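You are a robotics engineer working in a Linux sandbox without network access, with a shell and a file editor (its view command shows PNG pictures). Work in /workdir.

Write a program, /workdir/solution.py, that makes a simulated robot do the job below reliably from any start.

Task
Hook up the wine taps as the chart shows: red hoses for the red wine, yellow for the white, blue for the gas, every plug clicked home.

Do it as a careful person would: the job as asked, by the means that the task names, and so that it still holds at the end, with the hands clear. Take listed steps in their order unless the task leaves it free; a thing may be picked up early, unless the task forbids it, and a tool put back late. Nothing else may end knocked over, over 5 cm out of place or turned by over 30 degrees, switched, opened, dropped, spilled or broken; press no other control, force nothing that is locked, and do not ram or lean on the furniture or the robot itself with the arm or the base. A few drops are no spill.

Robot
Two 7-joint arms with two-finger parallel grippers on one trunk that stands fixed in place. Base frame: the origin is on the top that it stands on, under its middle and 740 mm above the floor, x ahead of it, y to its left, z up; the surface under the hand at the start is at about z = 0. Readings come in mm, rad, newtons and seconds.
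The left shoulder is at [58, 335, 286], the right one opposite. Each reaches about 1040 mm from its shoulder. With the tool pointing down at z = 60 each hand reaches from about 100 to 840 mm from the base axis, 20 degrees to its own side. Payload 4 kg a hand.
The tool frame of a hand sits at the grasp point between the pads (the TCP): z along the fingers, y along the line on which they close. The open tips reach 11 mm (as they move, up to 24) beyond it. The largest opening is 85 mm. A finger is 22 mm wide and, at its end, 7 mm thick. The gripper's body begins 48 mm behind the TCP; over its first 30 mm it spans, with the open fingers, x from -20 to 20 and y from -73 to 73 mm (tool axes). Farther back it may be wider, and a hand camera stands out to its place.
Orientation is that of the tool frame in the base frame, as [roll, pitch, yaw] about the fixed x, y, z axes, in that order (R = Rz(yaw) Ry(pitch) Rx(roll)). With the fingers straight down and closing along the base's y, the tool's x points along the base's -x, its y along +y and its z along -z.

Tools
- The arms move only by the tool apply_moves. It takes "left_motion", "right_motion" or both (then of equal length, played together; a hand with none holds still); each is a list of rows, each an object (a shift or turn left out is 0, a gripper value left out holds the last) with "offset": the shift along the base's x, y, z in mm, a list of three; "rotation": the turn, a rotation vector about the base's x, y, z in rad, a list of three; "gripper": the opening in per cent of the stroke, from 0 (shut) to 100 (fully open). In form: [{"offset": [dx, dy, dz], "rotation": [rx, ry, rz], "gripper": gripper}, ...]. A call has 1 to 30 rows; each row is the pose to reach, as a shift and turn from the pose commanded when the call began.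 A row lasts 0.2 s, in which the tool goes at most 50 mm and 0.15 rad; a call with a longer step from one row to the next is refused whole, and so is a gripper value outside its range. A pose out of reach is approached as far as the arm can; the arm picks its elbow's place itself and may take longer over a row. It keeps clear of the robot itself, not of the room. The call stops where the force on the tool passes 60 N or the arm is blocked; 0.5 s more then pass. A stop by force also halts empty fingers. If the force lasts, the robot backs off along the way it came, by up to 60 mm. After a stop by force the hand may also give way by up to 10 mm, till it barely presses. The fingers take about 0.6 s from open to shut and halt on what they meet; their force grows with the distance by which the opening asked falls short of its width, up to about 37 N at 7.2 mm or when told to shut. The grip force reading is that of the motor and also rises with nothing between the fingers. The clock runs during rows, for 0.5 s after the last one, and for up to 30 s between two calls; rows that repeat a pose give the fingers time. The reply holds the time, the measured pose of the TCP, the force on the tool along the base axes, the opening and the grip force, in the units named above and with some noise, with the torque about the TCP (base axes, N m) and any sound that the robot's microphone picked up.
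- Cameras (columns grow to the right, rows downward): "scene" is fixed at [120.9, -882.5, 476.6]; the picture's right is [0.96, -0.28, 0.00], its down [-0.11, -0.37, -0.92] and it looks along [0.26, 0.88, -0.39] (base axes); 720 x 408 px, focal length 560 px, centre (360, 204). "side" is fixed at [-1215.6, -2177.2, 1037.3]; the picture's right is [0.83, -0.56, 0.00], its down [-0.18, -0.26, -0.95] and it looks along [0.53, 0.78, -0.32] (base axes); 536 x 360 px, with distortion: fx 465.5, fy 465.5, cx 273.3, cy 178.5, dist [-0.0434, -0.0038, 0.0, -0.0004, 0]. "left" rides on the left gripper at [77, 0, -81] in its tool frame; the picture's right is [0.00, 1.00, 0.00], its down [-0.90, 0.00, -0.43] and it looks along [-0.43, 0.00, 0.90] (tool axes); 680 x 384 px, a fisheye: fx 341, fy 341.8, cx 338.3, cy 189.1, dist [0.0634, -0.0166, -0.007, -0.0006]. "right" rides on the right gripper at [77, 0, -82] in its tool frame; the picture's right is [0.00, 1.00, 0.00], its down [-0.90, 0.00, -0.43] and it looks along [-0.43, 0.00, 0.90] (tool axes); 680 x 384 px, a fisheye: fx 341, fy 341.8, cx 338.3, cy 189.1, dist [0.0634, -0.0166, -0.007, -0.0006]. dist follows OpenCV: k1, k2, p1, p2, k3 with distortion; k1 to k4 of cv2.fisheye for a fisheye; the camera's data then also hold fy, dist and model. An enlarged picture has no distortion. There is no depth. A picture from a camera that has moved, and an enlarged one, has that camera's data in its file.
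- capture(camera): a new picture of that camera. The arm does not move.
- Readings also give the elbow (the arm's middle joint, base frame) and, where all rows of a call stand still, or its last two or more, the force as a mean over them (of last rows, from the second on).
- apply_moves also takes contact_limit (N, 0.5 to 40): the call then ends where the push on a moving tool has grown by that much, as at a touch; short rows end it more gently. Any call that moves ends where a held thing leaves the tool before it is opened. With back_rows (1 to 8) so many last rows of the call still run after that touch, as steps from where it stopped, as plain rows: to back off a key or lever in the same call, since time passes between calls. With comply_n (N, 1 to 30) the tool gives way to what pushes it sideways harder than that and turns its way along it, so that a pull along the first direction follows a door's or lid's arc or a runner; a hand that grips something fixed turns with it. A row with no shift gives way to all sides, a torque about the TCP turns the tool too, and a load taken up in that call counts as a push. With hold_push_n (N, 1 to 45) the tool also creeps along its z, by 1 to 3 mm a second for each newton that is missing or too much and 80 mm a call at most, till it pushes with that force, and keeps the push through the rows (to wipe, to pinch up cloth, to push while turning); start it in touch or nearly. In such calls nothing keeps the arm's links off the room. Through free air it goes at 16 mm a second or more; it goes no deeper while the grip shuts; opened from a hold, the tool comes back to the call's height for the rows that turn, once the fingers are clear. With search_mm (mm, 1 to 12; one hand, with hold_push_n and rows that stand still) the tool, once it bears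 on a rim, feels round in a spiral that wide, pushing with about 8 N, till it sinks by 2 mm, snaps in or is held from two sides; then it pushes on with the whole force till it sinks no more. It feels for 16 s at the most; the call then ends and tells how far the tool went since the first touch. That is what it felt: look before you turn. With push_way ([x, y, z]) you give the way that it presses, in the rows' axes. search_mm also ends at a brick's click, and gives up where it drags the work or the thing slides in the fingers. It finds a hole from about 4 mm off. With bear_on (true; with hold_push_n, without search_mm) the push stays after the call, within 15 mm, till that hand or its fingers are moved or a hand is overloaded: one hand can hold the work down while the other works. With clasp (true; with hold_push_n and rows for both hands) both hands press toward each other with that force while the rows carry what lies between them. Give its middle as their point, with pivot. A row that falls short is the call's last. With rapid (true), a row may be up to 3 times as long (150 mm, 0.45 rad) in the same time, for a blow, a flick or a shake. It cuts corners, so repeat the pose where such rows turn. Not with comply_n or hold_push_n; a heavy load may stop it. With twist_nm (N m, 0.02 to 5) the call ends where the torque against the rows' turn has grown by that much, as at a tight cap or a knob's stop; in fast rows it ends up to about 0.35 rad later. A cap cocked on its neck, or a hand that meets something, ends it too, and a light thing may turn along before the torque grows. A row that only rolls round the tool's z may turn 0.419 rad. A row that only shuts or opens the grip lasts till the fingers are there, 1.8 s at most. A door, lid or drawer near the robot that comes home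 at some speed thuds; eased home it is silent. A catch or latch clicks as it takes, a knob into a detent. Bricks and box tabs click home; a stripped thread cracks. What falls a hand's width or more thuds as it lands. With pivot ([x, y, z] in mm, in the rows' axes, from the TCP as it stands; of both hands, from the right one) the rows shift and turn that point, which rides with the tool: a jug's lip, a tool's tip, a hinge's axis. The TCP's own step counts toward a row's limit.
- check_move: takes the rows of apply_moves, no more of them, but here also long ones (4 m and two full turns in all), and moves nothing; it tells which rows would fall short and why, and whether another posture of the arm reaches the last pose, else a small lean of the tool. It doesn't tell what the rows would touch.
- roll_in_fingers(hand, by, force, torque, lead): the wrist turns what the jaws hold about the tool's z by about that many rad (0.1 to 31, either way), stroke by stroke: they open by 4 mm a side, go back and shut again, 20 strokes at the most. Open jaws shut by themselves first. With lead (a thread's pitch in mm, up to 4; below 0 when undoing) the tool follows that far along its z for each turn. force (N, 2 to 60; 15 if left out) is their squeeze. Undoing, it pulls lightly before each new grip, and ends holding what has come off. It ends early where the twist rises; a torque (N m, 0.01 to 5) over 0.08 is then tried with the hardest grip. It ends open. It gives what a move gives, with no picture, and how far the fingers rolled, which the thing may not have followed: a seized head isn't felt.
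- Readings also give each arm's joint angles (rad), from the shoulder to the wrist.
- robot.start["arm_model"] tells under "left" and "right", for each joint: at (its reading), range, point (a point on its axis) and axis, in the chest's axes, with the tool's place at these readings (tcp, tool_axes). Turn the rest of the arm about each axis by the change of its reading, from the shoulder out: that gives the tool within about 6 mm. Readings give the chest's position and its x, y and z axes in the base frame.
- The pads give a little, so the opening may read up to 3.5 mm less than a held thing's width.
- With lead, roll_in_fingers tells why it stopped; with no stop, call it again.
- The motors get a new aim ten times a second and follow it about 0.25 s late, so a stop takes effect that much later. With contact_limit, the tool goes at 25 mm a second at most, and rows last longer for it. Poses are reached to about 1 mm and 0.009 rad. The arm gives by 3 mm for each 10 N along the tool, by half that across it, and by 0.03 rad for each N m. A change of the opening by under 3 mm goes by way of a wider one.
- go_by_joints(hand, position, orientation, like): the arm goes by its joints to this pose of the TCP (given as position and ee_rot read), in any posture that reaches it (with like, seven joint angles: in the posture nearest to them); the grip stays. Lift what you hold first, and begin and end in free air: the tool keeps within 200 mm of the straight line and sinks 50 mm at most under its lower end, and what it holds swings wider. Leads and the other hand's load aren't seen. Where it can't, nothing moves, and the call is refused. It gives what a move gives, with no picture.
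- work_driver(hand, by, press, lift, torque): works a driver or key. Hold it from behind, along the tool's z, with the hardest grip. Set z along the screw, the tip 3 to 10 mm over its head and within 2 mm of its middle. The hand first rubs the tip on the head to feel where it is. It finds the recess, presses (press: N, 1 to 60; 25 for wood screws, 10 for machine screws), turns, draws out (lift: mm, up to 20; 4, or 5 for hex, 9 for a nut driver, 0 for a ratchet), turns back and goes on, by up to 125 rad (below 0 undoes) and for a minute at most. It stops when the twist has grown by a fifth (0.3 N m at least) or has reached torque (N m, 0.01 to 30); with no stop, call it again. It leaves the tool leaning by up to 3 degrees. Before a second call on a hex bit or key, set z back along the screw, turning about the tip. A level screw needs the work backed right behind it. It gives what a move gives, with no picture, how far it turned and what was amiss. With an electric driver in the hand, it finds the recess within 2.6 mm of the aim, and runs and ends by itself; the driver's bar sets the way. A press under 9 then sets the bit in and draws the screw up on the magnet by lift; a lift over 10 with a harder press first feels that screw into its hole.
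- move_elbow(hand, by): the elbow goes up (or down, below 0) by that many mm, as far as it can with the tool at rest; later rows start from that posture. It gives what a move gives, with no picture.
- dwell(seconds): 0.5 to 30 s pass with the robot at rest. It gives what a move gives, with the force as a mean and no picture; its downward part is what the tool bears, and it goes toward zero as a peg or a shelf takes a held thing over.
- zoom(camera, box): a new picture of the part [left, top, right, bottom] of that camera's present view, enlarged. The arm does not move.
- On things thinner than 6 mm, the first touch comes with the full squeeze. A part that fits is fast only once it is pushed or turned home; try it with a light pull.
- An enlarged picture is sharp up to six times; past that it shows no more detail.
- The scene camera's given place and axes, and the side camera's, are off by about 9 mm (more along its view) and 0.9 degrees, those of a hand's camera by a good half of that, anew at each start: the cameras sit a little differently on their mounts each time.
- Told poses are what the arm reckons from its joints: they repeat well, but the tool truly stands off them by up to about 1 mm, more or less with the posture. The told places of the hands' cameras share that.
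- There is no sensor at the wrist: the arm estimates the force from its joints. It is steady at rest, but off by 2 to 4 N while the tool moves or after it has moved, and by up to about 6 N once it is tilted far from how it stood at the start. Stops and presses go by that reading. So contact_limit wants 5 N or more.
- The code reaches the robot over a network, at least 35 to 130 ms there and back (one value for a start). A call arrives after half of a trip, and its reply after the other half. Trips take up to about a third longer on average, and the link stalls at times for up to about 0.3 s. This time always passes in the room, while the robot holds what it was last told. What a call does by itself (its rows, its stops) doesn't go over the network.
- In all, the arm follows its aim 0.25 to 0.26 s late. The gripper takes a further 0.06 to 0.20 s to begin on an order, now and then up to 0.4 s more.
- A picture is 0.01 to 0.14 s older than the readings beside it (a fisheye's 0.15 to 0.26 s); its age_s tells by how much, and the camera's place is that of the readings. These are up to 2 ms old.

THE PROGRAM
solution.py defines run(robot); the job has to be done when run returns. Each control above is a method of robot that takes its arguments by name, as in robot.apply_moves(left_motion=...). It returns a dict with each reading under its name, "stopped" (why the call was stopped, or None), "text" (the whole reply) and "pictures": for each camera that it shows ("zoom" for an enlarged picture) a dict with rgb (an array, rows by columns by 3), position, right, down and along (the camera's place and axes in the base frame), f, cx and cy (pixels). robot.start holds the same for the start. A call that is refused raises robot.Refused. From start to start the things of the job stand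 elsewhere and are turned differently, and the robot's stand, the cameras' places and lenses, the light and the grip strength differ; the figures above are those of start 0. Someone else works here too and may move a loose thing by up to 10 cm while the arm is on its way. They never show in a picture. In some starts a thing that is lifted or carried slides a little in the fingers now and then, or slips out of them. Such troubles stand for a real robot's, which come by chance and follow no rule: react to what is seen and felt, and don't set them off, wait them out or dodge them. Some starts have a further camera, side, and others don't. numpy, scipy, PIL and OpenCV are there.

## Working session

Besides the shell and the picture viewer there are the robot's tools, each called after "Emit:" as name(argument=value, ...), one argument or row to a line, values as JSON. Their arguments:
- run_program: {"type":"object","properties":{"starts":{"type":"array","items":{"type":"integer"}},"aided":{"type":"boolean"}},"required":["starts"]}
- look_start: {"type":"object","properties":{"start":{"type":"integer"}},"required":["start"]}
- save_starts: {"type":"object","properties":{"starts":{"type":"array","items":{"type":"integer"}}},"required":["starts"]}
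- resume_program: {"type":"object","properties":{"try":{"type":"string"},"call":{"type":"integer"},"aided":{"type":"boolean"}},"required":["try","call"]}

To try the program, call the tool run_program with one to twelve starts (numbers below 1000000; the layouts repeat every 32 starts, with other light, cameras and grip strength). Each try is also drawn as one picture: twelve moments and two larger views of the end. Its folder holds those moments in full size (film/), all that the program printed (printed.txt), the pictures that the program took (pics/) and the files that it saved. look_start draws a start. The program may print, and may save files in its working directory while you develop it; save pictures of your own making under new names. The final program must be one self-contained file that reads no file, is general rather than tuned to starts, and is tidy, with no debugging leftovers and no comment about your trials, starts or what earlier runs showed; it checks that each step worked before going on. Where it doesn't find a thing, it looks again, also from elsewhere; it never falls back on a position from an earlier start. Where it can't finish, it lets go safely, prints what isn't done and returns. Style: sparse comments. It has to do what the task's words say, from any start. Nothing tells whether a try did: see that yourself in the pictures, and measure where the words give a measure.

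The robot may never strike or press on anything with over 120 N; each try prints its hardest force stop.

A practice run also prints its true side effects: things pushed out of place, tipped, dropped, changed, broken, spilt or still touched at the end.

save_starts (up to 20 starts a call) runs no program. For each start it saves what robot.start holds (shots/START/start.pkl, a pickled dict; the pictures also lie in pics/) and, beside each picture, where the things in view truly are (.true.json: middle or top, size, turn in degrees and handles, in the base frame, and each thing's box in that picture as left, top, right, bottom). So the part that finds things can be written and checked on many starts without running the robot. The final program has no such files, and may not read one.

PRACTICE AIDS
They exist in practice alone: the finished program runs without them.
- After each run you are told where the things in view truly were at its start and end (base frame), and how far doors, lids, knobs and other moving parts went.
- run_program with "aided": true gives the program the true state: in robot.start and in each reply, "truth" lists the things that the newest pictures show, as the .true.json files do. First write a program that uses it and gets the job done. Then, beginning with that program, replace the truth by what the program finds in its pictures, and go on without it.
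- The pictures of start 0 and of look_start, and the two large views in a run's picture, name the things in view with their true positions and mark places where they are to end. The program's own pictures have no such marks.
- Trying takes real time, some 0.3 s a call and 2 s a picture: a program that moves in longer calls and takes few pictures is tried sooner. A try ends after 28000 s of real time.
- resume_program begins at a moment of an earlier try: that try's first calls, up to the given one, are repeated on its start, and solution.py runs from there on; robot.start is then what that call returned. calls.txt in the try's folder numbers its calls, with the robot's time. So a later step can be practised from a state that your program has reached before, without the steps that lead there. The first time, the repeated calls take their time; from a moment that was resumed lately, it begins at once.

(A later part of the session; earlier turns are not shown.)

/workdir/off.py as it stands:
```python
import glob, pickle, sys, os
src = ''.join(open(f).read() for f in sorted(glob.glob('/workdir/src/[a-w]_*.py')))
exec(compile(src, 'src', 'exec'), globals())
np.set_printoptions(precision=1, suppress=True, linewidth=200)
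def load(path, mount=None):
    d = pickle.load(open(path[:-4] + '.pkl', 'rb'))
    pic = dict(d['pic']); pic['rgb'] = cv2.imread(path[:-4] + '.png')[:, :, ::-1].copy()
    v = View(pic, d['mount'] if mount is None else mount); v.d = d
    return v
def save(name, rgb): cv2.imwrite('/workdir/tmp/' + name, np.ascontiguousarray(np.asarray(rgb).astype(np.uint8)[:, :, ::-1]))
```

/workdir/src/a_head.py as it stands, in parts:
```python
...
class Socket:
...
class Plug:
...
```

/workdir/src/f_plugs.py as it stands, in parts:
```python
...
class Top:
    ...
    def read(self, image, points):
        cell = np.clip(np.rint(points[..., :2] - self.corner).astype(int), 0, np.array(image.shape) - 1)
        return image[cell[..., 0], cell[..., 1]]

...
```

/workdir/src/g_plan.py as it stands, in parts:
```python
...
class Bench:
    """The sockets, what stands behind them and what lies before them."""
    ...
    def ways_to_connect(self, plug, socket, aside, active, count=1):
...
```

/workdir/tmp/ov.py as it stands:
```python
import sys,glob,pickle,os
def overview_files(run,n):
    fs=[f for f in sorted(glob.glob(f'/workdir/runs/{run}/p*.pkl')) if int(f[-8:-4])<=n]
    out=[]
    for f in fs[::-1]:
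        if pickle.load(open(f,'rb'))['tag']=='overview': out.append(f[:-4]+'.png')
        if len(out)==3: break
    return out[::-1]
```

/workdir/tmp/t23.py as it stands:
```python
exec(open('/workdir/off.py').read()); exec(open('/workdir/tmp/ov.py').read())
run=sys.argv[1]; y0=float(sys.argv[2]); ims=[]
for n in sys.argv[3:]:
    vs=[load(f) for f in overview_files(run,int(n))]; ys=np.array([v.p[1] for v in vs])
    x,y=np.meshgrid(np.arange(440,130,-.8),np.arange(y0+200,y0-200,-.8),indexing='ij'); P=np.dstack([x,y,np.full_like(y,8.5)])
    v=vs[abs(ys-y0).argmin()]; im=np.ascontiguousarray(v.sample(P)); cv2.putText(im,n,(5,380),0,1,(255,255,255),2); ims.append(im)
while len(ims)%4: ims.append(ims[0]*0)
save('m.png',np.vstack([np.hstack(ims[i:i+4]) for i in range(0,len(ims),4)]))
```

Emit:
run_program(
  starts=[8,24,1,2,3,6,7,11,13,17],
  aided=true,
)

```text
start 8: the program ran to its end; ended at 1280 s after 752 calls; force stops 0; side effects: none; picture: runs/015_start8/film.png
truly, at the start (base frame, mm): red hose middle [230.0, 404.0, 4.0]; red plug middle [338.0, 460.0, 9.0], turned -87.0 degrees; red plug middle [344.0, 360.0, 9.0], turned -87.0 degrees; yellow hose middle [246.0, 167.0, 4.0]; yellow plug middle [356.0, 217.0, 9.0], turned -89.0 degrees; yellow plug middle [359.0, 125.0, 9.0], turned -87.0 degrees; red hose middle [250.0, 220.0, 5.0]; red plug middle [361.0, 258.0, 8.0], turned -94.0 degrees; red plug middle [360.0, 197.0, 9.0], turned -77.0 degrees; yellow hose middle [195.0, -60.0, 4.0]; yellow plug middle [289.0, 18.0, 9.0], turned -74.0 degrees; yellow plug middle [316.0, -78.0, 9.0], turned -74.0 degrees; blue hose middle [231.0, -308.0, 4.0]; blue plug middle [301.0, -181.0, 9.0], turned -65.0 degrees; blue plug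 middle [374.0, -335.0, 9.0], turned -65.0 degrees; white wine box middle [498.0, 320.0, 110.0], turned -90.0 degrees
truly, at the end (base frame, mm): red hose middle [302.0, 318.0, 31.0]; red plug middle [398.0, 439.0, 45.0], turned -82.0 degrees; red plug middle [404.0, 205.0, 45.0], turned -91.0 degrees; yellow hose middle [297.0, 238.0, 25.0]; yellow plug middle [404.0, 320.0, 45.0], turned -90.0 degrees; yellow plug middle [404.0, 155.0, 45.0], turned -90.0 degrees; red hose middle [302.0, -5.0, 31.0]; red plug middle [404.0, 105.0, 45.0], turned -89.0 degrees; red plug middle [404.0, -108.0, 45.0], turned -90.0 degrees; yellow hose middle [305.0, -58.0, 25.0]; yellow plug middle [404.0, 55.0, 45.0], turned -89.0 degrees; yellow plug middle [404.0, -172.0, 45.0], turned -90.0 degrees; blue hose middle [307.0, -142.0, 29.0]; blue plug middle [404.0, 5.0, 45.0], turned -89.0 degrees; blue plug middle [404.0, -290.0, 45.0], turned -91.0 degrees
Done: every plug clicked home as the chart shows.
END real 1490 cpu 94 calls 752 clock 1279.6

start 24: the program ran to its end; ended at 812 s after 473 calls; force stops 0; side effects: none; picture: runs/015_start24/film.png
truly, at the start (base frame, mm): red hose middle [166.0, 227.0, 4.0]; red plug middle [256.0, 309.0, 9.0], turned -71.0 degrees; red plug middle [288.0, 215.0, 9.0], turned -71.0 degrees; yellow hose middle [251.0, 116.0, 4.0]; yellow plug middle [361.0, 164.0, 8.0], turned -92.0 degrees; yellow plug middle [364.0, 64.0, 9.0], turned -92.0 degrees; red hose middle [325.0, 203.0, 17.0]; red plug middle [348.0, 107.0, 9.0], turned 33.0 degrees; red plug middle [323.0, 93.0, 9.0], turned -17.0 degrees; yellow hose middle [235.0, -26.0, 4.0]; yellow plug middle [355.0, -33.0, 9.0], turned -118.0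 degrees; yellow plug middle [313.0, -121.0, 9.0], turned -117.0 degrees; blue hose middle [242.0, -314.0, 4.0]; blue plug middle [344.0, -212.0, 9.0], turned -81.0 degrees; blue plug middle [371.0, -379.0, 9.0], turned -81.0 degrees; white wine box middle [498.0, 270.0, 110.0], turned -90.0 degrees
truly, at the end (base frame, mm): red hose middle [299.0, 266.0, 28.0]; red plug middle [391.0, 384.0, 45.0], turned -86.0 degrees; red plug middle [404.0, 155.0, 45.0], turned -91.0 degrees; yellow hose middle [297.0, 188.0, 29.0]; yellow plug middle [405.0, 270.0, 45.0], turned -90.0 degrees; yellow plug middle [404.0, 105.0, 45.0], turned -90.0 degrees; red hose middle [346.0, -71.0, 31.0]; red plug middle [402.0, -157.0, 45.0], turned 87.0 degrees; red plug middle [404.0, 54.0, 45.0], turned 93.0 degrees; yellow hose middle [305.0, -105.0, 25.0]; yellow plug middle [404.0, 5.0, 45.0], turned -89.0 degrees; yellow plug middle [404.0, -222.0, 45.0], turned -91.0 degrees; blue hose middle [307.0, -192.0, 31.0]; blue plug middle [404.0, -45.0, 45.0], turned -89.0 degrees; blue plug middle [404.0, -340.0, 45.0], turned -90.0 degrees
Done: every plug clicked home as the chart shows.
END real 1033 cpu 54 calls 473 clock 811.9

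start 1: the program ran to its end; ended at 183 s after 166 calls; force stops 0; side effects: none; picture: runs/015_start1/film.png
truly, at the start (base frame, mm): red hose middle [246.0, 251.0, 4.0]; red plug middle [342.0, 327.0, 9.0], turned -76.0 degrees; red plug middle [366.0, 230.0, 9.0], turned -76.0 degrees; yellow hose middle [179.0, 109.0, 6.0]; yellow plug middle [284.0, 172.0, 9.0], turned -83.0 degrees; yellow plug middle [296.0, 72.0, 9.0], turned -84.0 degrees; red hose middle [241.0, 66.0, 4.0]; red plug middle [349.0, 123.0, 9.0], turned -86.0 degrees; red plug middle [355.0, 24.0, 9.0], turned -86.0 degrees; yellow hose middle [261.0, -76.0, 4.0]; yellow plug middle [371.0, -23.0, 9.0], turned -88.0 degrees; yellow plug middle [374.0, -123.0, 9.0], turned -88.0 degrees; blue hose middle [155.0, -202.0, 4.0]; blue plug middle [297.0, -177.0, 9.0], turned -116.0 degrees; blue plug middle [222.0, -330.0, 9.0], turned -116.0 degrees; red wine box middle [498.0, 385.0, 110.0], turned -90.0 degrees
truly, at the end (base frame, mm): red hose middle [246.0, 251.0, 4.0]; red plug middle [342.0, 327.0, 9.0], turned -76.0 degrees; red plug middle [366.0, 230.0, 9.0], turned -76.0 degrees; yellow hose middle [179.0, 109.0, 6.0]; yellow plug middle [284.0, 172.0, 9.0], turned -83.0 degrees; yellow plug middle [296.0, 72.0, 9.0], turned -84.0 degrees; red hose middle [241.0, 66.0, 4.0]; red plug middle [349.0, 123.0, 9.0], turned -86.0 degrees; red plug middle [355.0, 24.0, 9.0], turned -86.0 degrees; yellow hose middle [261.0, -76.0, 4.0]; yellow plug middle [371.0, -23.0, 9.0], turned -88.0 degrees; yellow plug middle [374.0, -123.0, 9.0], turned -88.0 degrees; blue hose middle [155.0, -202.0, 4.0]; blue plug middle [297.0, -177.0, 9.0], turned -116.0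 degrees; blue plug middle [222.0, -330.0, 9.0], turned -116.0 degrees
Not done: no plug is home in red socket 1 from the left, yellow socket 2 from the left, red socket 3 from the left, yellow socket 4 from the left, red
END real 238 cpu 12 calls 166 clock 183.2

start 2: the program ran to its end; ended at 740 s after 444 calls; force stops 0; side effects: none; picture: runs/015_start2/film.png
truly, at the start (base frame, mm): red hose middle [220.0, 317.0, 4.0]; red plug middle [328.0, 374.0, 9.0], turned -86.0 degrees; red plug middle [335.0, 274.0, 9.0], turned -86.0 degrees; yellow hose middle [155.0, 114.0, 6.0]; yellow plug middle [272.0, 150.0, 9.0], turned -98.0 degrees; yellow plug middle [259.0, 49.0, 9.0], turned -97.0 degrees; red hose middle [214.0, 16.0, 4.0]; red plug middle [313.0, 88.0, 9.0], turned -80.0 degrees; red plug middle [334.0, -21.0, 9.0], turned -83.0 degrees; yellow hose middle [226.0, -186.0, 4.0]; yellow plug middle [282.0, -77.0, 9.0], turned -52.0 degrees; yellow plug middle [344.0, -156.0, 9.0], turned -51.0 degrees; blue hose middle [212.0, -262.0, 7.0]; blue plug middle [339.0, -305.0, 9.0], turned -145.0 degrees; blue plug middle [250.0, -385.0, 9.0], turned -124.0 degrees; white wine box middle [488.0, 207.0, 110.0], turned -89.0 degrees
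truly, at the end (base frame, mm): red hose middle [305.0, 219.0, 31.0]; red plug middle [404.0, 335.0, 45.0], turned -89.0 degrees; red plug middle [404.0, 105.0, 45.0], turned -90.0 degrees; yellow hose middle [291.0, 128.0, 24.0]; yellow plug middle [394.0, 205.0, 45.0], turned -89.0 degrees; yellow plug middle [404.0, 55.0, 45.0], turned -90.0 degrees; red hose middle [302.0, -102.0, 30.0]; red plug middle [404.0, 5.0, 45.0], turned -90.0 degrees; red plug middle [404.0, -208.0, 45.0], turned -90.0 degrees; yellow hose middle [306.0, -158.0, 24.0]; yellow plug middle [404.0, -45.0, 45.0], turned -90.0 degrees; yellow plug middle [404.0, -272.0, 45.0], turned -91.0 degrees; blue hose middle [307.0, -243.0, 29.0]; blue plug middle [404.0, -95.0, 45.0], turned -89.0 degrees; blue plug middle [404.0, -390.0, 45.0], turned -91.0 degrees
Done: every plug clicked home as the chart shows.
END real 1009 cpu 48 calls 444 clock 740.4

start 3: the program ran to its end; ended at 914 s after 540 calls; force stops 0; side effects: none; picture: runs/015_start3/film.png
truly, at the start (base frame, mm): red hose middle [227.0, 364.0, 4.0]; red plug middle [348.0, 380.0, 9.0], turned -106.0 degrees; red plug middle [320.0, 284.0, 9.0], turned -106.0 degrees; yellow hose middle [251.0, 94.0, 4.0]; yellow plug middle [369.0, 126.0, 9.0], turned -99.0 degrees; yellow plug middle [353.0, 27.0, 9.0], turned -99.0 degrees; red hose middle [246.0, 23.0, 5.0]; red plug middle [355.0, 74.0, 8.0], turned -89.0 degrees; red plug middle [360.0, -19.0, 9.0], turned -87.0 degrees; yellow hose middle [232.0, -94.0, 4.0]; yellow plug middle [355.0, -92.0, 9.0], turned -113.0 degrees; yellow plug middle [316.0, -184.0, 9.0], turned -113.0 degrees; blue hose middle [224.0, -344.0, 4.0]; blue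 plug middle [347.0, -269.0, 9.0], turned -95.0 degrees; blue plug middle [334.0, -438.0, 9.0], turned -95.0 degrees; white wine box middle [493.0, 221.0, 110.0], turned -87.0 degrees
truly, at the end (base frame, mm): red hose middle [304.0, 220.0, 31.0]; red plug middle [401.0, 341.0, 45.0], turned -84.0 degrees; red plug middle [404.0, 105.0, 45.0], turned -91.0 degrees; yellow hose middle [295.0, 135.0, 25.0]; yellow plug middle [400.0, 215.0, 45.0], turned -87.0 degrees; yellow plug middle [404.0, 55.0, 45.0], turned -90.0 degrees; red hose middle [302.0, -103.0, 30.0]; red plug middle [404.0, 4.0, 45.0], turned -88.0 degrees; red plug middle [404.0, -208.0, 45.0], turned -90.0 degrees; yellow hose middle [305.0, -154.0, 24.0]; yellow plug middle [404.0, -45.0, 45.0], turned -90.0 degrees; yellow plug middle [403.0, -271.0, 45.0], turned -92.0 degrees; blue hose middle [307.0, -242.0, 29.0]; blue plug middle [404.0, -95.0, 45.0], turned -89.0 degrees; blue plug middle [404.0, -390.0, 45.0], turned -91.0 degrees
Done: every plug clicked home as the chart shows.
END real 1124 cpu 60 calls 540 clock 914.4

start 6: the program ran to its end; ended at 876 s after 536 calls; force stops 0; side effects: none; picture: runs/015_start6/film.png
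truly, at the start (base frame, mm): red hose middle [122.0, 189.0, 4.0]; red plug middle [236.0, 235.0, 9.0], turned -92.0 degrees; red plug middle [232.0, 135.0, 9.0], turned -92.0 degrees; yellow hose middle [218.0, -8.0, 4.0]; yellow plug middle [309.0, 69.0, 9.0], turned -77.0 degrees; yellow plug middle [343.0, -30.0, 9.0], turned -78.0 degrees; red hose middle [218.0, -63.0, 5.0]; red plug middle [323.0, -14.0, 9.0], turned -89.0 degrees; red plug middle [333.0, -76.0, 9.0], turned -73.0 degrees; yellow hose middle [247.0, -177.0, 4.0]; yellow plug middle [364.0, -145.0, 9.0], turned -99.0 degrees; yellow plug middle [351.0, -245.0, 9.0], turned -99.0 degrees; blue hose middle [184.0, -219.0, 5.0]; blue plug middle [325.0, -188.0, 9.0], turned -113.0 degrees; blue plug middle [259.0, -340.0, 9.0], turned -112.0 degrees; white wine box middle [497.0, 170.0, 110.0], turned -90.0 degrees
truly, at the end (base frame, mm): red hose middle [300.0, 168.0, 30.0]; red plug middle [394.0, 285.0, 45.0], turned -89.0 degrees; red plug middle [404.0, 55.0, 45.0], turned -91.0 degrees; yellow hose middle [297.0, 88.0, 25.0]; yellow plug middle [404.0, 170.0, 45.0], turned -90.0 degrees; yellow plug middle [404.0, 5.0, 45.0], turned -90.0 degrees; red hose middle [302.0, -152.0, 30.0]; red plug middle [404.0, -45.0, 45.0], turned -90.0 degrees; red plug middle [404.0, -258.0, 45.0], turned -90.0 degrees; yellow hose middle [309.0, -224.0, 25.0]; yellow plug middle [404.0, -95.0, 45.0], turned -89.0 degrees; yellow plug middle [404.0, -322.0, 45.0], turned -90.0 degrees; blue hose middle [310.0, -281.0, 29.0]; blue plug middle [404.0, -145.0, 45.0], turned -90.0 degrees; blue plug middle [404.0, -439.0, 45.0], turned -92.0 degrees
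Done: every plug clicked home as the chart shows.
END real 1151 cpu 64 calls 536 clock 875.7

start 7: the program ran to its end; ended at 976 s after 564 calls; force stops 0; side effects: none; picture: runs/015_start7/film.png
truly, at the start (base frame, mm): red hose middle [207.0, 334.0, 4.0]; red plug middle [327.0, 357.0, 9.0], turned -103.0 degrees; red plug middle [304.0, 259.0, 9.0], turned -103.0 degrees; yellow hose middle [248.0, 177.0, 4.0]; yellow plug middle [367.0, 208.0, 9.0], turned -100.0 degrees; yellow plug middle [350.0, 109.0, 9.0], turned -100.0 degrees; red hose middle [247.0, 20.0, 4.0]; red plug middle [359.0, 70.0, 9.0], turned -90.0 degrees; red plug middle [359.0, -30.0, 9.0], turned -90.0 degrees; yellow hose middle [248.0, -128.0, 4.0]; yellow plug middle [364.0, -92.0, 9.0], turned -98.0 degrees; yellow plug middle [352.0, -192.0, 9.0], turned -96.0 degrees; blue hose middle [207.0, -259.0, 5.0]; blue plug middle [283.0, -144.0, 9.0], turned -71.0 degrees; blue plug middle [348.0, -284.0, 9.0], turned -66.0 degrees; white wine box middle [495.0, 218.0, 110.0], turned -94.0 degrees
truly, at the end (base frame, mm): red hose middle [303.0, 220.0, 31.0]; red plug middle [398.0, 343.0, 45.0], turned -83.0 degrees; red plug middle [404.0, 105.0, 45.0], turned -91.0 degrees; yellow hose middle [297.0, 142.0, 25.0]; yellow plug middle [401.0, 225.0, 45.0], turned -94.0 degrees; yellow plug middle [404.0, 55.0, 45.0], turned -90.0 degrees; red hose middle [302.0, -102.0, 33.0]; red plug middle [404.0, 5.0, 45.0], turned -90.0 degrees; red plug middle [404.0, -208.0, 45.0], turned -90.0 degrees; yellow hose middle [309.0, -175.0, 27.0]; yellow plug middle [404.0, -46.0, 45.0], turned -89.0 degrees; yellow plug middle [404.0, -272.0, 45.0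], turned -90.0 degrees; blue hose middle [309.0, -232.0, 31.0]; blue plug middle [404.0, -95.0, 45.0], turned -90.0 degrees; blue plug middle [404.0, -389.0, 45.0], turned -92.0 degrees
Done: every plug clicked home as the chart shows.
END real 1171 cpu 68 calls 564 clock 975.5

start 11: the program ran to its end; ended at 3899 s after 1931 calls; force stops 0; side effects: none; picture: runs/015_start11/film.png
truly, at the start (base frame, mm): red hose middle [196.0, 95.0, 5.0]; red plug middle [299.0, 165.0, 9.0], turned -77.0 degrees; red plug middle [310.0, 73.0, 8.0], turned -75.0 degrees; yellow hose middle [221.0, 74.0, 5.0]; yellow plug middle [345.0, 111.0, 9.0], turned -96.0 degrees; yellow plug middle [316.0, -6.0, 9.0], turned -105.0 degrees; red hose middle [198.0, -21.0, 6.0]; red plug middle [312.0, -25.0, 9.0], turned -118.0 degrees; red plug middle [287.0, -108.0, 9.0], turned -113.0 degrees; yellow hose middle [208.0, -281.0, 4.0]; yellow plug middle [289.0, -190.0, 9.0], turned -65.0 degrees; yellow plug middle [326.0, -273.0, 9.0], turned -60.0 degrees; blue hose middle [184.0, -418.0, 5.0]; blue plug middle [316.0, -406.0, 9.0], turned -119.0 degrees; blue plug middle [274.0, -504.0, 9.0], turned -95.0 degrees; white wine box middle [497.0, 120.0, 110.0], turned -90.0 degrees
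truly, at the end (base frame, mm): red hose middle [305.0, 120.0, 28.0]; red plug middle [404.0, 235.0, 45.0], turned -90.0 degrees; red plug middle [404.0, 5.0, 45.0], turned -90.0 degrees; yellow hose middle [334.0, -100.0, 28.0]; yellow plug middle [365.0, -154.0, 9.0], turned 153.0 degrees; yellow plug middle [403.0, -46.0, 45.0], turned -86.0 degrees; red hose middle [339.0, -192.0, 41.0]; red plug middle [403.0, -95.0, 45.0], turned -89.0 degrees; red plug middle [403.0, -306.0, 45.0], turned -96.0 degrees; yellow hose middle [306.0, -268.0, 33.0]; yellow plug middle [404.0, -146.0, 45.0], turned -88.0 degrees; yellow plug middle [404.0, -372.0, 45.0], turned -91.0 degrees; blue hose middle [311.0, -332.0, 35.0]; blue plug middle [404.0, -194.0, 45.0], turned -92.0 degrees; blue plug middle [404.0, -489.0, 45.0], turned -93.0 degrees
Not done: no plug is home in yellow socket 2 from the left.
END real 4580 cpu 417 calls 1931 clock 3899.3

start 13: the program ran to its end; ended at 877 s after 523 calls; force stops 0; side effects: none; picture: runs/015_start13/film.png
truly, at the start (base frame, mm): red hose middle [214.0, 365.0, 4.0]; red plug middle [314.0, 436.0, 9.0], turned -79.0 degrees; red plug middle [333.0, 338.0, 9.0], turned -79.0 degrees; yellow hose middle [230.0, 123.0, 8.0]; yellow plug middle [328.0, 188.0, 8.0], turned -82.0 degrees; yellow plug middle [351.0, 98.0, 9.0], turned -79.0 degrees; red hose middle [258.0, 74.0, 4.0]; red plug middle [368.0, 136.0, 9.0], turned -83.0 degrees; red plug middle [371.0, 36.0, 9.0], turned -83.0 degrees; yellow hose middle [159.0, 21.0, 6.0]; yellow plug middle [273.0, 67.0, 9.0], turned -94.0 degrees; yellow plug middle [267.0, -51.0, 9.0], turned -102.0 degrees; blue hose middle [223.0, -217.0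, 4.0]; blue plug middle [360.0, -172.0, 9.0], turned -107.0 degrees; blue plug middle [309.0, -334.0, 9.0], turned -107.0 degrees; red wine box middle [498.0, 385.0, 110.0], turned -90.0 degrees
truly, at the end (base frame, mm): red hose middle [305.0, 271.0, 30.0]; red plug middle [404.0, 385.0, 45.0], turned -90.0 degrees; red plug middle [404.0, 155.0, 45.0], turned -91.0 degrees; yellow hose middle [297.0, 188.0, 25.0]; yellow plug middle [404.0, 270.0, 45.0], turned -90.0 degrees; yellow plug middle [404.0, 105.0, 45.0], turned -90.0 degrees; red hose middle [302.0, -52.0, 30.0]; red plug middle [404.0, 55.0, 45.0], turned -90.0 degrees; red plug middle [404.0, -158.0, 45.0], turned -91.0 degrees; yellow hose middle [304.0, -108.0, 28.0]; yellow plug middle [404.0, 5.0, 45.0], turned -89.0 degrees; yellow plug middle [404.0, -222.0, 45.0], turned -90.0 degrees; blue hose middle [308.0, -192.0, 27.0]; blue plug middle [404.0, -45.0, 45.0], turned -90.0 degrees; blue plug middle [404.0, -340.0, 45.0], turned -90.0 degrees
Done: every plug clicked home as the chart shows.
END real 1075 cpu 59 calls 523 clock 877.2

start 17: the program ran to its end; ended at 824 s after 488 calls; force stops 0; side effects: none; picture: runs/015_start17/film.png
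truly, at the start (base frame, mm): red hose middle [239.0, 353.0, 4.0]; red plug middle [321.0, 443.0, 9.0], turned -66.0 degrees; red plug middle [361.0, 352.0, 9.0], turned -66.0 degrees; yellow hose middle [182.0, 148.0, 4.0]; yellow plug middle [301.0, 175.0, 9.0], turned -101.0 degrees; yellow plug middle [281.0, 76.0, 9.0], turned -101.0 degrees; red hose middle [241.0, -55.0, 5.0]; red plug middle [343.0, 11.0, 9.0], turned -80.0 degrees; red plug middle [358.0, -80.0, 9.0], turned -78.0 degrees; yellow hose middle [217.0, -93.0, 4.0]; yellow plug middle [329.0, -42.0, 9.0], turned -88.0 degrees; yellow plug middle [328.0, -142.0, 9.0], turned -89.0 degrees; blue hose middle [226.0, -260.0, 4.0]; blue plug middle [362.0, -212.0, 9.0], turned -107.0 degrees; blue plug middle [314.0, -375.0, 9.0], turned -107.0 degrees; red wine box middle [497.0, 385.0, 110.0], turned -90.0 degrees
truly, at the end (base frame, mm): red hose middle [305.0, 270.0, 31.0]; red plug middle [404.0, 385.0, 45.0], turned -90.0 degrees; red plug middle [404.0, 155.0, 45.0], turned -90.0 degrees; yellow hose middle [294.0, 177.0, 24.0]; yellow plug middle [399.0, 255.0, 45.0], turned -86.0 degrees; yellow plug middle [404.0, 105.0, 45.0], turned -90.0 degrees; red hose middle [303.0, -52.0, 24.0]; red plug middle [404.0, 55.0, 45.0], turned -89.0 degrees; red plug middle [404.0, -158.0, 45.0], turned -90.0 degrees; yellow hose middle [305.0, -106.0, 26.0]; yellow plug middle [404.0, 5.0, 45.0], turned -89.0 degrees; yellow plug middle [404.0, -222.0, 45.0], turned -91.0 degrees; blue hose middle [307.0, -192.0, 30.0]; blue plug middle [404.0, -45.0, 45.0], turned -90.0 degrees; blue plug middle [404.0, -340.0, 45.0], turned -90.0 degrees
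Done: every plug clicked home as the chart shows.
END real 1029 cpu 51 calls 488 clock 824.0
```

```bash
cd /workdir && cp -r src src_015; head -12 runs/015_start1/log.txt | cut -c1-250; grep -c SETBACK runs/015_start1/log.txt; echo == 11; grep -E "SHIFT|CONNECT|SETBACK|CAUGHT|heard: [^s]|False|PRESS|REFUSED|stopped \(" runs/015_start11/log.txt | cut -c1-100 | head -48; for s in 8 24 2 3 6 7 13 17; do echo == $s shifts $(grep -c SHIFT runs/015_start$s/log.txt) asides $(grep -c "] aside" runs/015_start$s/log.txt); grep -E "SETBACK|CAUGHT|heard: [^s]|False|PRESS|REFUSED|stopped \(" runs/015_start$s/log.txt | grep -v "choice" | cut -c1-120; done
```

```text
  [30] calibrated right [ 6.1 -4.8 -3.4  0.3  0.1  0.1] 0.12 r[415.5 385.1] y[411.5 256.3] r[415.5 155. ] y[415.5 104.8] r[415.6  54.7] y[415.7   4.7] b[415.7 -45.4] r[ 415.9 -158.1] y[ 416.  -222.2] b[ 415.9 -340.5]
Setback: the chart could not be read
  [43] SETBACK the chart could not be read
Setback: the chart could not be read
  [55] SETBACK the chart could not be read
Setback: the chart could not be read
  [67] SETBACK the chart could not be read
Setback: the chart could not be read
  [79] SETBACK the chart could not be read
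Setback: the chart could not be read
  [91] SETBACK the chart could not be read
Setback: the chart could not be read
11
== 11
  [74] CONNECT red [297.6 165.6   8.4] 0 [0. 0. 0.]
  [112] CONNECT red [332.7  78.8   8.4] 2 [0. 0. 0.]
  [146] CONNECT yellow [ 322.3 -275.8    8.4] 8 [0. 0. 0.]
  [180] CONNECT yellow [ 291.  -192.4    8.4] 5 [0. 0. 0.]
  [217] CONNECT blue [ 316.  -404.8    8.4] 6 [0. 0. 0.]
  [254] CONNECT blue [ 279.  -475.5    8.4] 9 [0. 0. 0.]
  [290] CONNECT red [ 284.8 -106.6    8.4] 7 [0. 0. 0.]
  [325] SHIFT red [351.1 -72.2   8.4] [ 234.4 -183.9    8.4] [ -24. -132.    2.]
  [348] CONNECT red [ 346.5 -149.2    8.4] 4 [-33.8  14.6   0. ]
  [366] SETBACK the fingers came down on something
  [378] SHIFT red [ 348.3 -147.4    8.4] [ 230.1 -218.6    8.4] [ -12. -108.    2.]
  [404] CONNECT red [ 327.8 -217.1    8.4] 4 [ 12.9 -24.8   0. ]
  [444] CONNECT yellow [ 233.8 -170.1    8.4] 3 [0. 0. 0.]
  [480] SHIFT yellow [ 116.7 -204.4    8.4] [ 153.  -217.3    8.4] [80.1 79.6  2. ]
  [506] SHIFT yellow [ 182.5 -127.5    8.4] None [34.5 12.9  2. ]
  [532] SHIFT yellow [ 174.4 -122.1    8.4] [ 177.8 -169.4    8.4] [ 48. -12.   2.]
  [557] SHIFT yellow [ 178.  -155.3    8.4] None [34.7 13.   2. ]
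  [584] SHIFT yellow [ 166.2 -145.8    8.4] None [47. 13.  2.]
  [612] SHIFT yellow [ 180.5 -135.4    8.4] [ 174.4 -163.2    8.4] [12. 12.  2.]
  [636] SHIFT yellow [ 193.8 -136.7    8.4] [ 203.3 -203.4    8.4] [ 96. -84.   2.]
  [659] SHIFT yellow [ 228.6 -189.2    8.4] [ 231.8 -241.7    8.4] [ 36. -24.   2.]
  [685] SHIFT yellow [ 226.3 -190.7    8.4] [ 226.4 -240.9    8.4] [ 24. -24.   2.]
  [711] SHIFT yellow [ 218.  -224.8    8.4] [ 229.9 -261.2    8.4] [12. 12.  2.]
  [734] SHIFT yellow [ 210.  -234.     8.4] [ 223.9 -264.5    8.4] [24. 24.  2.]
  [757] SHIFT yellow [ 218.5 -225.7    8.4] [ 232.1 -263.6    8.4] [12. 12.  2.]
  [780] SETBACK no plug that could go in next was found
  [786] inspect 1 False None
  [806] SHIFT yellow [ 211.5 -232.3    8.4] [ 228.8 -266.1    8.4] [24. 24.  2.]
  [832] SHIFT yellow [ 214.5 -230.     8.4] None [10.5 36.9  2. ]
  [858] SHIFT yellow [ 203.9 -186.     8.4] None [11.2 25.   2. ]
  [885] SHIFT yellow [ 210.  -166.8    8.4] None [11.5 24.9  2. ]
  [911] SHIFT yellow [ 223.4 -151.9    8.4] None [-0.3 24.8  2. ]
  [937] SHIFT yellow [ 221.6 -148.6    8.4] [ 195.9 -181.1    8.4] [0. 0. 2.]
  [960] SHIFT yellow [ 222.6 -157.9    8.4] [ 196.1 -185.3    8.4] [0. 0. 2.]
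  [986] SHIFT yellow [ 228.5 -174.7    8.4] [ 191.7 -199.3    8.4] [-24.  36.   2.]
  [1009] SHIFT yellow [ 226.7 -173.2    8.4] None [-0.1 24.4  2. ]
  [1035] SHIFT yellow [ 238.2 -165.2    8.4] [ 194.4 -197.3    8.4] [-24.  24.   2.]
  [1043] SETBACK the fingers came down on something
  [1054] SHIFT yellow [ 238.5 -165.7    8.4] [ 197.3 -201.3    8.4] [-24.  24.   2.]
  [1080] SHIFT yellow [ 225.  -154.9    8.4] [ 189.7 -179.1    8.4] [0. 0. 2.]
  [1103] SHIFT yellow [ 227.7 -170.4    8.4] [ 187.5 -197.     8.4] [-22.4  -0.4   2. ]
  [1111] SETBACK the fingers came down on something
  [1122] SHIFT yellow [ 227.7 -170.2    8.4] [ 189.1 -203.2    8.4] [-24.  24.   2.]
  [1132] SETBACK the fingers came down on something
  [1143] SHIFT yellow [ 227.  -170.6    8.4] [ 186.3 -197.5    8.4] [-24.  36.   2.]
  [1166] SHIFT yellow [ 227.  -165.1    8.4] [ 188.9 -186.3    8.4] [-12.   0.   2.]
  [1189] SHIFT yellow [ 231.5 -183.5    8.4] [ 185.3 -206.5    8.4] [-23.1  11.9   2. ]
  [1197] SETBACK the fingers came down on something
== 8 shifts 10 asides 0
  [342] SETBACK no plug that could go in next was found
  [351] inspect 7 False None
  [354] inspect 0 False None
  [357] inspect 2 False None
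  [368] SETBACK no plug that could go in next was found
  [377] inspect 7 False None
  [380] inspect 0 False None
  [383] inspect 2 False None
  [394] SETBACK no plug that could go in next was found
  [403] inspect 7 False None
  [406] inspect 0 False None
  [409] inspect 2 False None
== 24 shifts 1 asides 1
== 2 shifts 0 asides 1
== 3 shifts 4 asides 2
== 6 shifts 4 asides 0
== 7 shifts 5 asides 1
== 13 shifts 3 asides 0
== 17 shifts 1 asides 2
  [431] SETBACK the plug is not where it was
```

```bash
cd /workdir && timeout 200 python3 tmp/t23.py 015_start11 -80 74 112 146 290 325 378 404 444 480 532 711 1122; cp tmp/m.png tmp/m2.png; python3 - <<'E'
import cv2,numpy as np
ims=[cv2.imread(f'/workdir/runs/015_start1/p{n:04d}.png') for n in (33,36,39,42)]
cv2.imwrite('/workdir/tmp/m.png',np.hstack([cv2.resize(i,(450,450)) for i in ims]))
E
ls runs/015_start1/*.png | head -20 | tr '\n' ' '
```

```text
runs/015_start1/film.png runs/015_start1/p0008.png runs/015_start1/p0011.png runs/015_start1/p0014.png runs/015_start1/p0018.png runs/015_start1/p0021.png runs/015_start1/p0024.png runs/015_start1/p0027.png runs/015_start1/p0030.png runs/015_start1/p0034.png runs/015_start1/p0037.png runs/015_start1/p0040.png runs/015_start1/p0043.png runs/015_start1/p0046.png runs/015_start1/p0049.png runs/015_start1/p0052.png runs/015_start1/p0055.png runs/015_start1/p0058.png runs/015_start1/p0061.png runs/015_start1/p0064.png [ WARN:0@0.006] global loadsave.cpp:275 findDecoder imread_('/workdir/runs/015_start1/p0033.png'): can't open/read file: check file path/integrity
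[ WARN:0@0.006] global loadsave.cpp:275 findDecoder imread_('/workdir/runs/015_start1/p0036.png'): can't open/read file: check file path/integrity
[ WARN:0@0.006] global loadsave.cpp:275 findDecoder imread_('/workdir/runs/015_start1/p0039.png'): can't open/read file: check file path/integrity
[ WARN:0@0.006] global loadsave.cpp:275 findDecoder imread_('/workdir/runs/015_start1/p0042.png'): can't open/read file: check file path/integrity
Traceback (most recent call last):
  File "<stdin>", line 3, in <module>
cv2.error: OpenCV(4.12.0) /io/opencv/modules/imgproc/src/resize.cpp:4208: error: (-215:Assertion failed) !ssize.empty() in function 'resize'
```

View /workdir/tmp/m2.png

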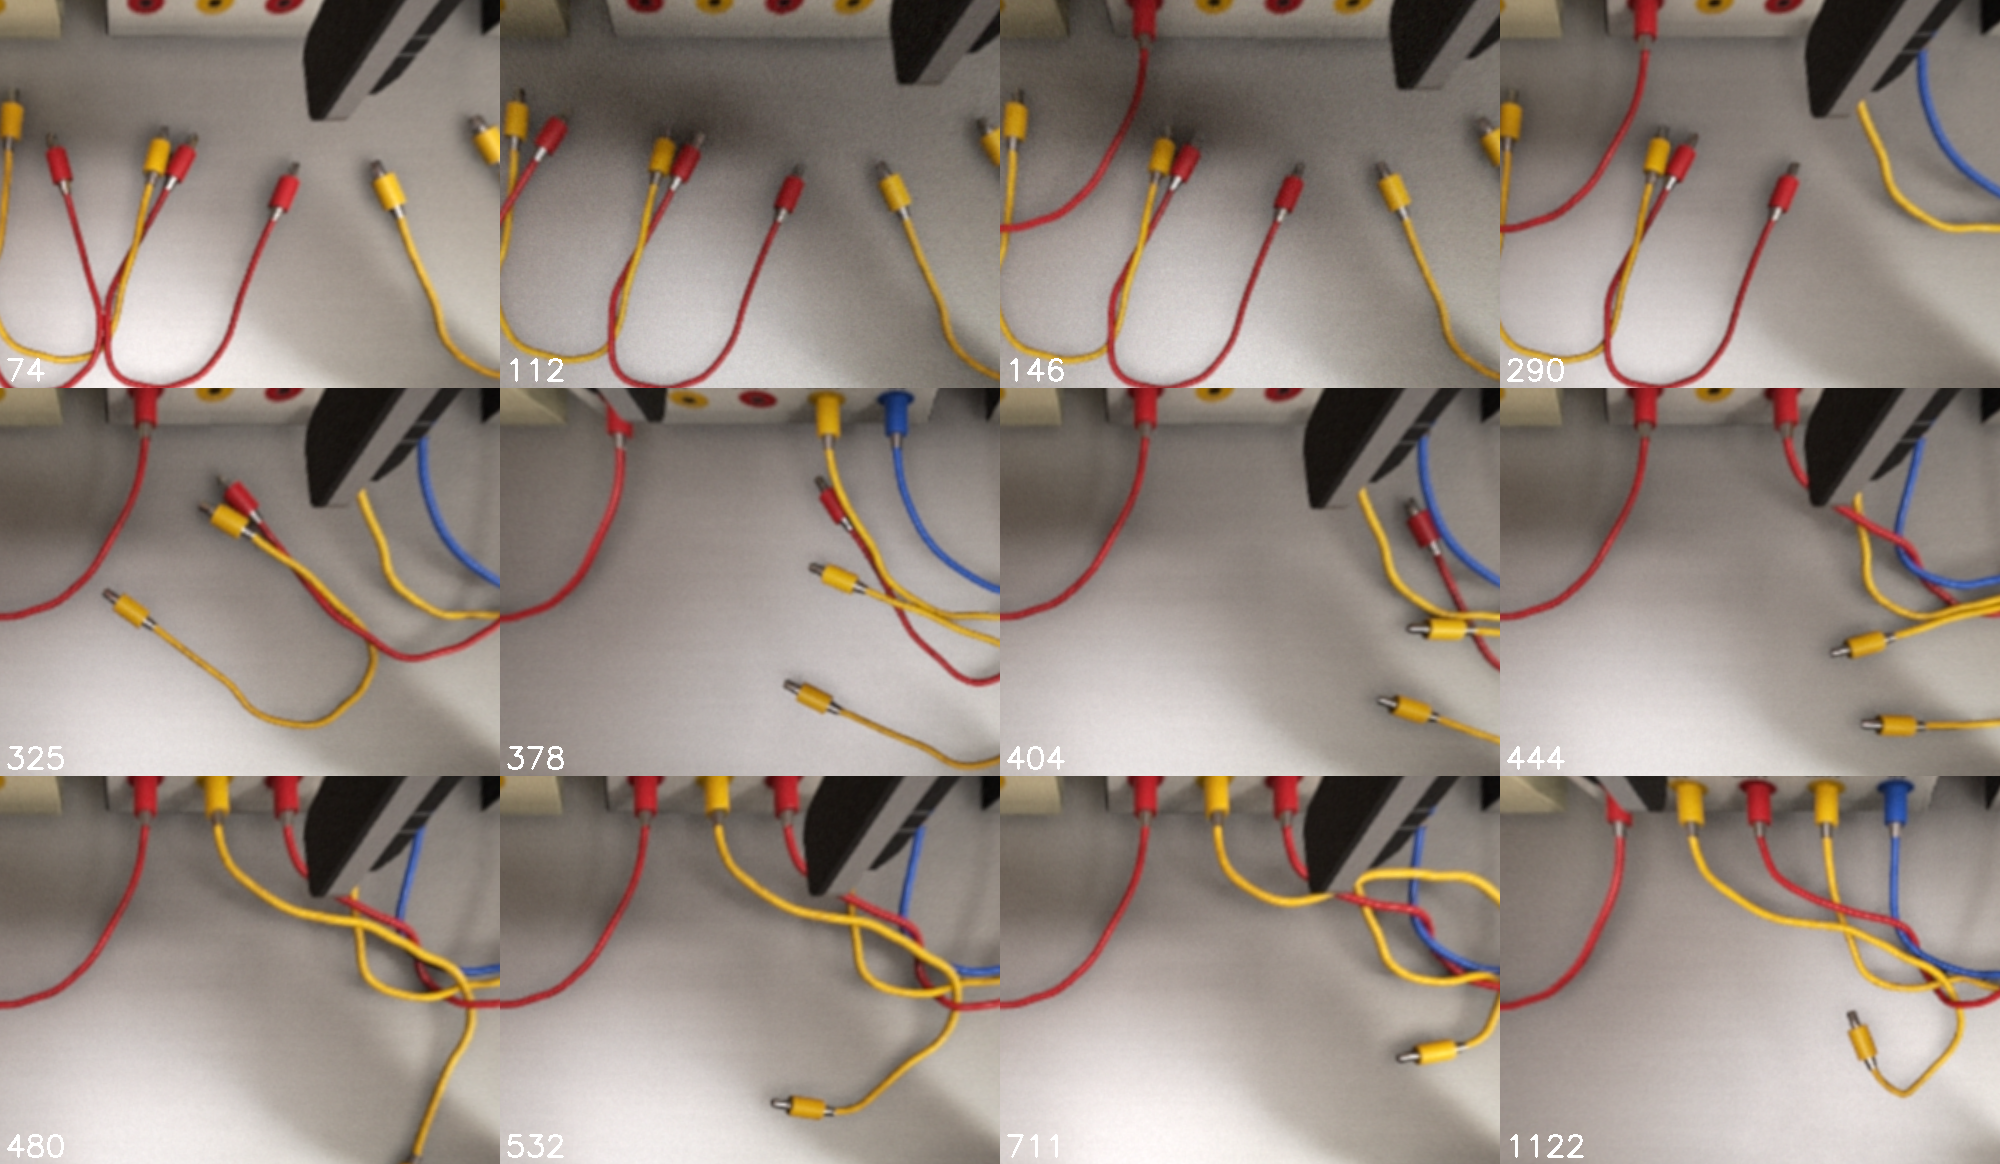

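```bash
cd /workdir && grep -E "choice" runs/015_start11/log.txt | cut -c1-110 | sed -n '1,10p;52,85p'; python3 - <<'E'
import cv2,numpy as np
ims=[cv2.imread(f'/workdir/runs/015_start1/p{n:04d}.png') for n in (34,37,40,43)]
cv2.imwrite('/workdir/tmp/m.png',np.hstack([cv2.resize(i,(480,480)) for i in ims]))
E
```

```text
  [74] choice r [309.  73.   8.] 2 334 0 [0. 0. 0.] 0
  [74] choice r [311. -25.   8.] 4 395 268 [0. 0. 0.] 8
  [74] choice r [298. 166.   8.] 0 319 0 [0. 0. 0.] 0
  [74] choice r [ 285. -107.    8.] 7 401 0 [0. 0. 0.] 8
  [74] choice y [ 288. -190.    8.] 5 320 0 [0. 0. 0.] 0
  [74] choice y [315.  -6.   8.] 3 678 262 [0. 0. 0.] 8
  [74] choice y [ 325. -273.    8.] 8 320 0 [0. 0. 0.] 0
  [74] choice y [344. 111.   8.] 1 661 0 [0. 0. 0.] 8
  [74] choice b [ 316. -405.    8.] 6 343 0 [0. 0. 0.] 0
  [74] choice b [ 273. -503.    8.] 9 339 0 [0. 0. 0.] 0
  [378] choice r [ 348. -147.    8.] 4 -236 42 [-15.4  23.4   0. ] 5
  [378] choice y [ 288. -152.    8.] 3 29 0 [0. 0. 0.] 2
  [378] choice y [ 192. -132.    8.] 1 15 0 [0. 0. 0.] 2
  [404] choice r [ 328. -217.    8.] 4 -292 42 [ 12.9 -24.8   0. ] 4
  [404] choice y [ 182. -207.    8.] 1 70 0 [0. 0. 0.] 1
  [404] choice y [ 248. -235.    8.] 3 15 219 [0. 0. 0.] 1
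  [444] choice y [ 170. -195.    8.] 1 87 0 [0. 0. 0.] 2
  [444] choice y [ 234. -170.    8.] 3 28 0 [0. 0. 0.] 2
  [480] choice y [ 117. -204.    8.] 1 -293 0 [0. 0. 0.] 1
  [506] choice y [ 182. -127.    8.] 1 -298 0 [0. 0. 0.] 2
  [532] choice y [ 174. -122.    8.] 1 -238 0 [0. 0. 0.] 2
  [557] choice y [ 178. -155.    8.] 1 -297 0 [0. 0. 0.] 3
  [584] choice y [ 166. -146.    8.] 1 -237 0 [0. 0. 0.] 1
  [612] choice y [ 180. -135.    8.] 1 -118 0 [0. 0. 0.] 1
  [636] choice y [ 194. -137.    8.] 1 -178 130 [0. 0. 0.] 2
  [659] choice y [ 229. -189.    8.] 1 -237 0 [0. 0. 0.] 2
  [685] choice y [ 226. -191.    8.] 1 -237 0 [0. 0. 0.] 2
  [711] choice y [ 218. -225.    8.] 1 -295 0 [0. 0. 0.] 2
  [734] choice y [ 210. -234.    8.] 1 -235 0 [0. 0. 0.] 2
  [757] choice y [ 218. -226.    8.] 1 -175 130 [0. 0. 0.] 2
  [780] choice y [ 211. -232.    8.] 1 -115 0 [0. 0. 0.] 2
  [806] choice y [ 212. -232.    8.] 1 -115 0 [0. 0. 0.] 1
  [832] choice y [ 214. -230.    8.] 1 -55 0 [0. 0. 0.] 2
  [858] choice y [ 204. -186.    8.] 1 -296 0 [0. 0. 0.] 2
  [885] choice y [ 210. -167.    8.] 1 -297 0 [0. 0. 0.] 2
  [911] choice y [ 223. -152.    8.] 1 -298 0 [0. 0. 0.] 1
  [937] choice y [ 222. -149.    8.] 1 -238 0 [0. 0. 0.] 2
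  [960] choice y [ 223. -158.    8.] 1 -58 0 [0. 0. 0.] 2
  [986] choice y [ 228. -175.    8.] 1 -57 0 [0. 0. 0.] 1
  [1009] choice y [ 227. -173.    8.] 1 63 0 [0. 0. 0.] 2
  [1035] choice y [ 238. -165.    8.] 1 2 130 [0. 0. 0.] 2
  [1054] choice y [ 238. -166.    8.] 1 2 130 [0. 0. 0.] 2
  [1080] choice y [ 225. -155.    8.] 1 182 130 [0. 0. 0.] 1
  [1103] choice y [ 228. -170.    8.] 1 302 0 [0. 0. 0.] 2
```

View /workdir/tmp/m.png

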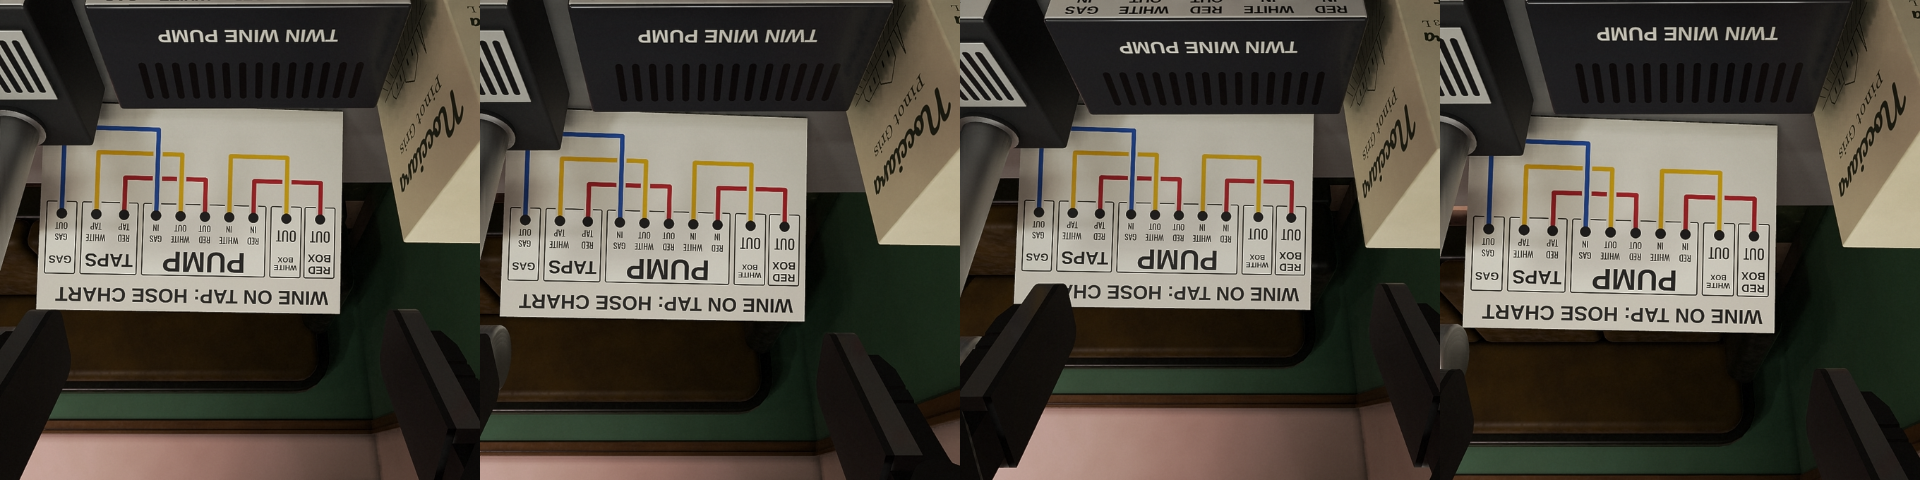

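```bash
cd /workdir && grep -E "yellow \[" runs/015_start11/log.txt | grep -v "SHIFT\|CONNECT" | cut -c1-100 | sed -n '13,32p'; cat > tmp/t24.py <<'E'
exec(open('/workdir/off.py').read())
def dbg(*a): pass
def bench(dy,face=416):
    S=[Socket(c,np.array([face,y+dy,45.]),0,k<2) for k,(c,y) in enumerate(zip('red yellow red yellow red yellow blue red yellow blue'.split(),(335,220,105,55,5,-45,-95,-208,-273,-390)))]
    for i,k in [(0, 2), (1, 3), (4, 7), (5, 8), (6, 9)]: S[i].partner,S[k].partner=S[k],S[i]
    return Bench(S),S
if __name__=='__main__':
  b,S=bench(-100)
  for yaw in (0,30,60,90,120):
    print('yaw',yaw)
    for x in (120,180,220,260,300):
        row=''
        for y in range(300,-400,-50):
            w=b.ways_to_connect(Plug('yellow',np.array([x,y,8.4]),yaw),S[1],np.zeros(3),'left')
            row+=f'{w[0].hand[0]}{w[0].tilt:<3}' if w else ' .  '
        print(x,row)
E
timeout 500 python3 tmp/t24.py
```

```text
  [480] yellow [400. -47.  45.]0 [ 117. -204.    8.]160 0-1:4,390*
  [506] yellow [400. -47.  45.]0 [ 182. -127.    8.]120 0-1:5,400*
  [532] yellow [400. -47.  45.]0 [ 174. -122.    8.]88 0-1:5,395*
  [557] yellow [400. -47.  45.]0 [ 178. -155.    8.]106 0-1:6,405*
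  [584] yellow [400. -47.  45.]0 [ 166. -146.    8.]91 0-1:5,395*
  [612] yellow [400. -47.  45.]0 [ 180. -135.    8.]80 0-1:5,390*
  [636] yellow [400. -47.  45.]0 [ 194. -137.    8.]59 0-1:6,390*
  [659] yellow [400. -47.  45.]0 [ 229. -189.    8.]75 0-1:8,395*
  [685] yellow [400. -47.  45.]0 [ 226. -191.    8.]77 0-1:7,395*
  [711] yellow [400. -47.  45.]0 [ 218. -225.    8.]109 0-1:6,405*
  [734] yellow [400. -47.  45.]0 [ 210. -234.    8.]117 0-1:6,400*
  [757] yellow [400. -47.  45.]0 [ 218. -226.    8.]109 0-1:6,405*
  [780] yellow [400. -47.  45.]0 [ 211. -232.    8.]118 0-1:6,405*
  [806] yellow [400. -47.  45.]0 [ 212. -232.    8.]116 0-1:6,400*
  [832] yellow [400. -47.  45.]0 [ 214. -230.    8.]120 0-1:6,405*
  [858] yellow [400. -47.  45.]0 [ 204. -186.    8.]76 0-1:6,380*
  [885] yellow [400. -47.  45.]0 [ 210. -167.    8.]62 0-1:7,380*
  [911] yellow [400. -47.  45.]0 [ 223. -152.    8.]49 0-1:6,385*
  [937] yellow [400. -47.  45.]0 [ 222. -149.    8.]46 0-1:6,385*
  [960] yellow [400. -47.  45.]0 [ 223. -158.    8.]44 0-1:6,385*
yaw 0
120  .   .   .  r25 r25 r25 r25 l25 l25 l25  .   .   .   .  
180  .   .   .  r25 r25 r25 r25 l25 l25 l25  .   .   .   .  
220  .   .   .  r25 r25 r25 r25 l25 l25 l25  .   .   .   .  
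260  .   .  r25 r25 r25 r25 r30 l25 l25 l25 l25  .   .   .  
300  .   .  r25 r25 r25 r25 r30 l25 l25 l25 l25  .   .   .  
yaw 30
120  .   .   .  r25 r30 r25 l25 l25 l25  .   .   .   .   .  
180  .   .  r25 r30 r30 l25 l25 l25 l25  .   .   .   .   .  
220  .  r25 r30 r30 r30 l25 l25 l25 l25  .   .   .   .   .  
260  .  r25 r30 r30 r30 l25 l25 l25 l25 l25  .   .   .   .  
300 r25 r25 r25 r35 l25 l25 l25 l25 l25 l25  .   .   .   .  
yaw 60
120  .   .  r30 l30 l25 l25 l25 l25  .   .   .   .   .   .  
180  .   .  l35 l30 l25 l25 l25 l25  .   .   .   .   .   .  
220  .  r25 l35 l25 l25 l25 l25 l25 l25  .   .   .   .   .  
260 r25 r25 l25 l25 l25 l25 l25 l25 l25 l25  .   .   .   .  
300 r25 l25 l30 l25 l25 l25 l25 l25 l25 l25 l25 l25  .   .  
yaw 90
120  .   .  l30 l25 l25 l25 l25 l25  .   .   .   .   .   .  
180  .  l35 l30 l25 l25 l25 l25 l25 l25  .   .   .   .   .  
220 l35 l25 l25 l25 l25 l25 l25 l25 l25  .   .   .   .   .  
260 l35 l30 l25 l25 l25 l25 l25 l25 l25  .   .   .   .   .  
300 l30 l25 l25 l25 l25 l25 l25 l25 l25  .   .   .   .   .  
yaw 120
120  .  l35 l30 l25 l25 l25 l25 l25 l25  .   .   .   .   .  
180 l35 l30 l25 l25 l25 l25 l25 l25 l25  .   .   .   .   .  
220 l25 l30 l25 l25 l25 l25 l25 l25 l25  .   .   .   .   .  
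260 l30 l25 l25 l25 l25 l25 l25 l25  .   .   .   .   .   .  
300  .   .   .  l25 l25 l25 l25 l25  .  r30  .   .   .   .  
```

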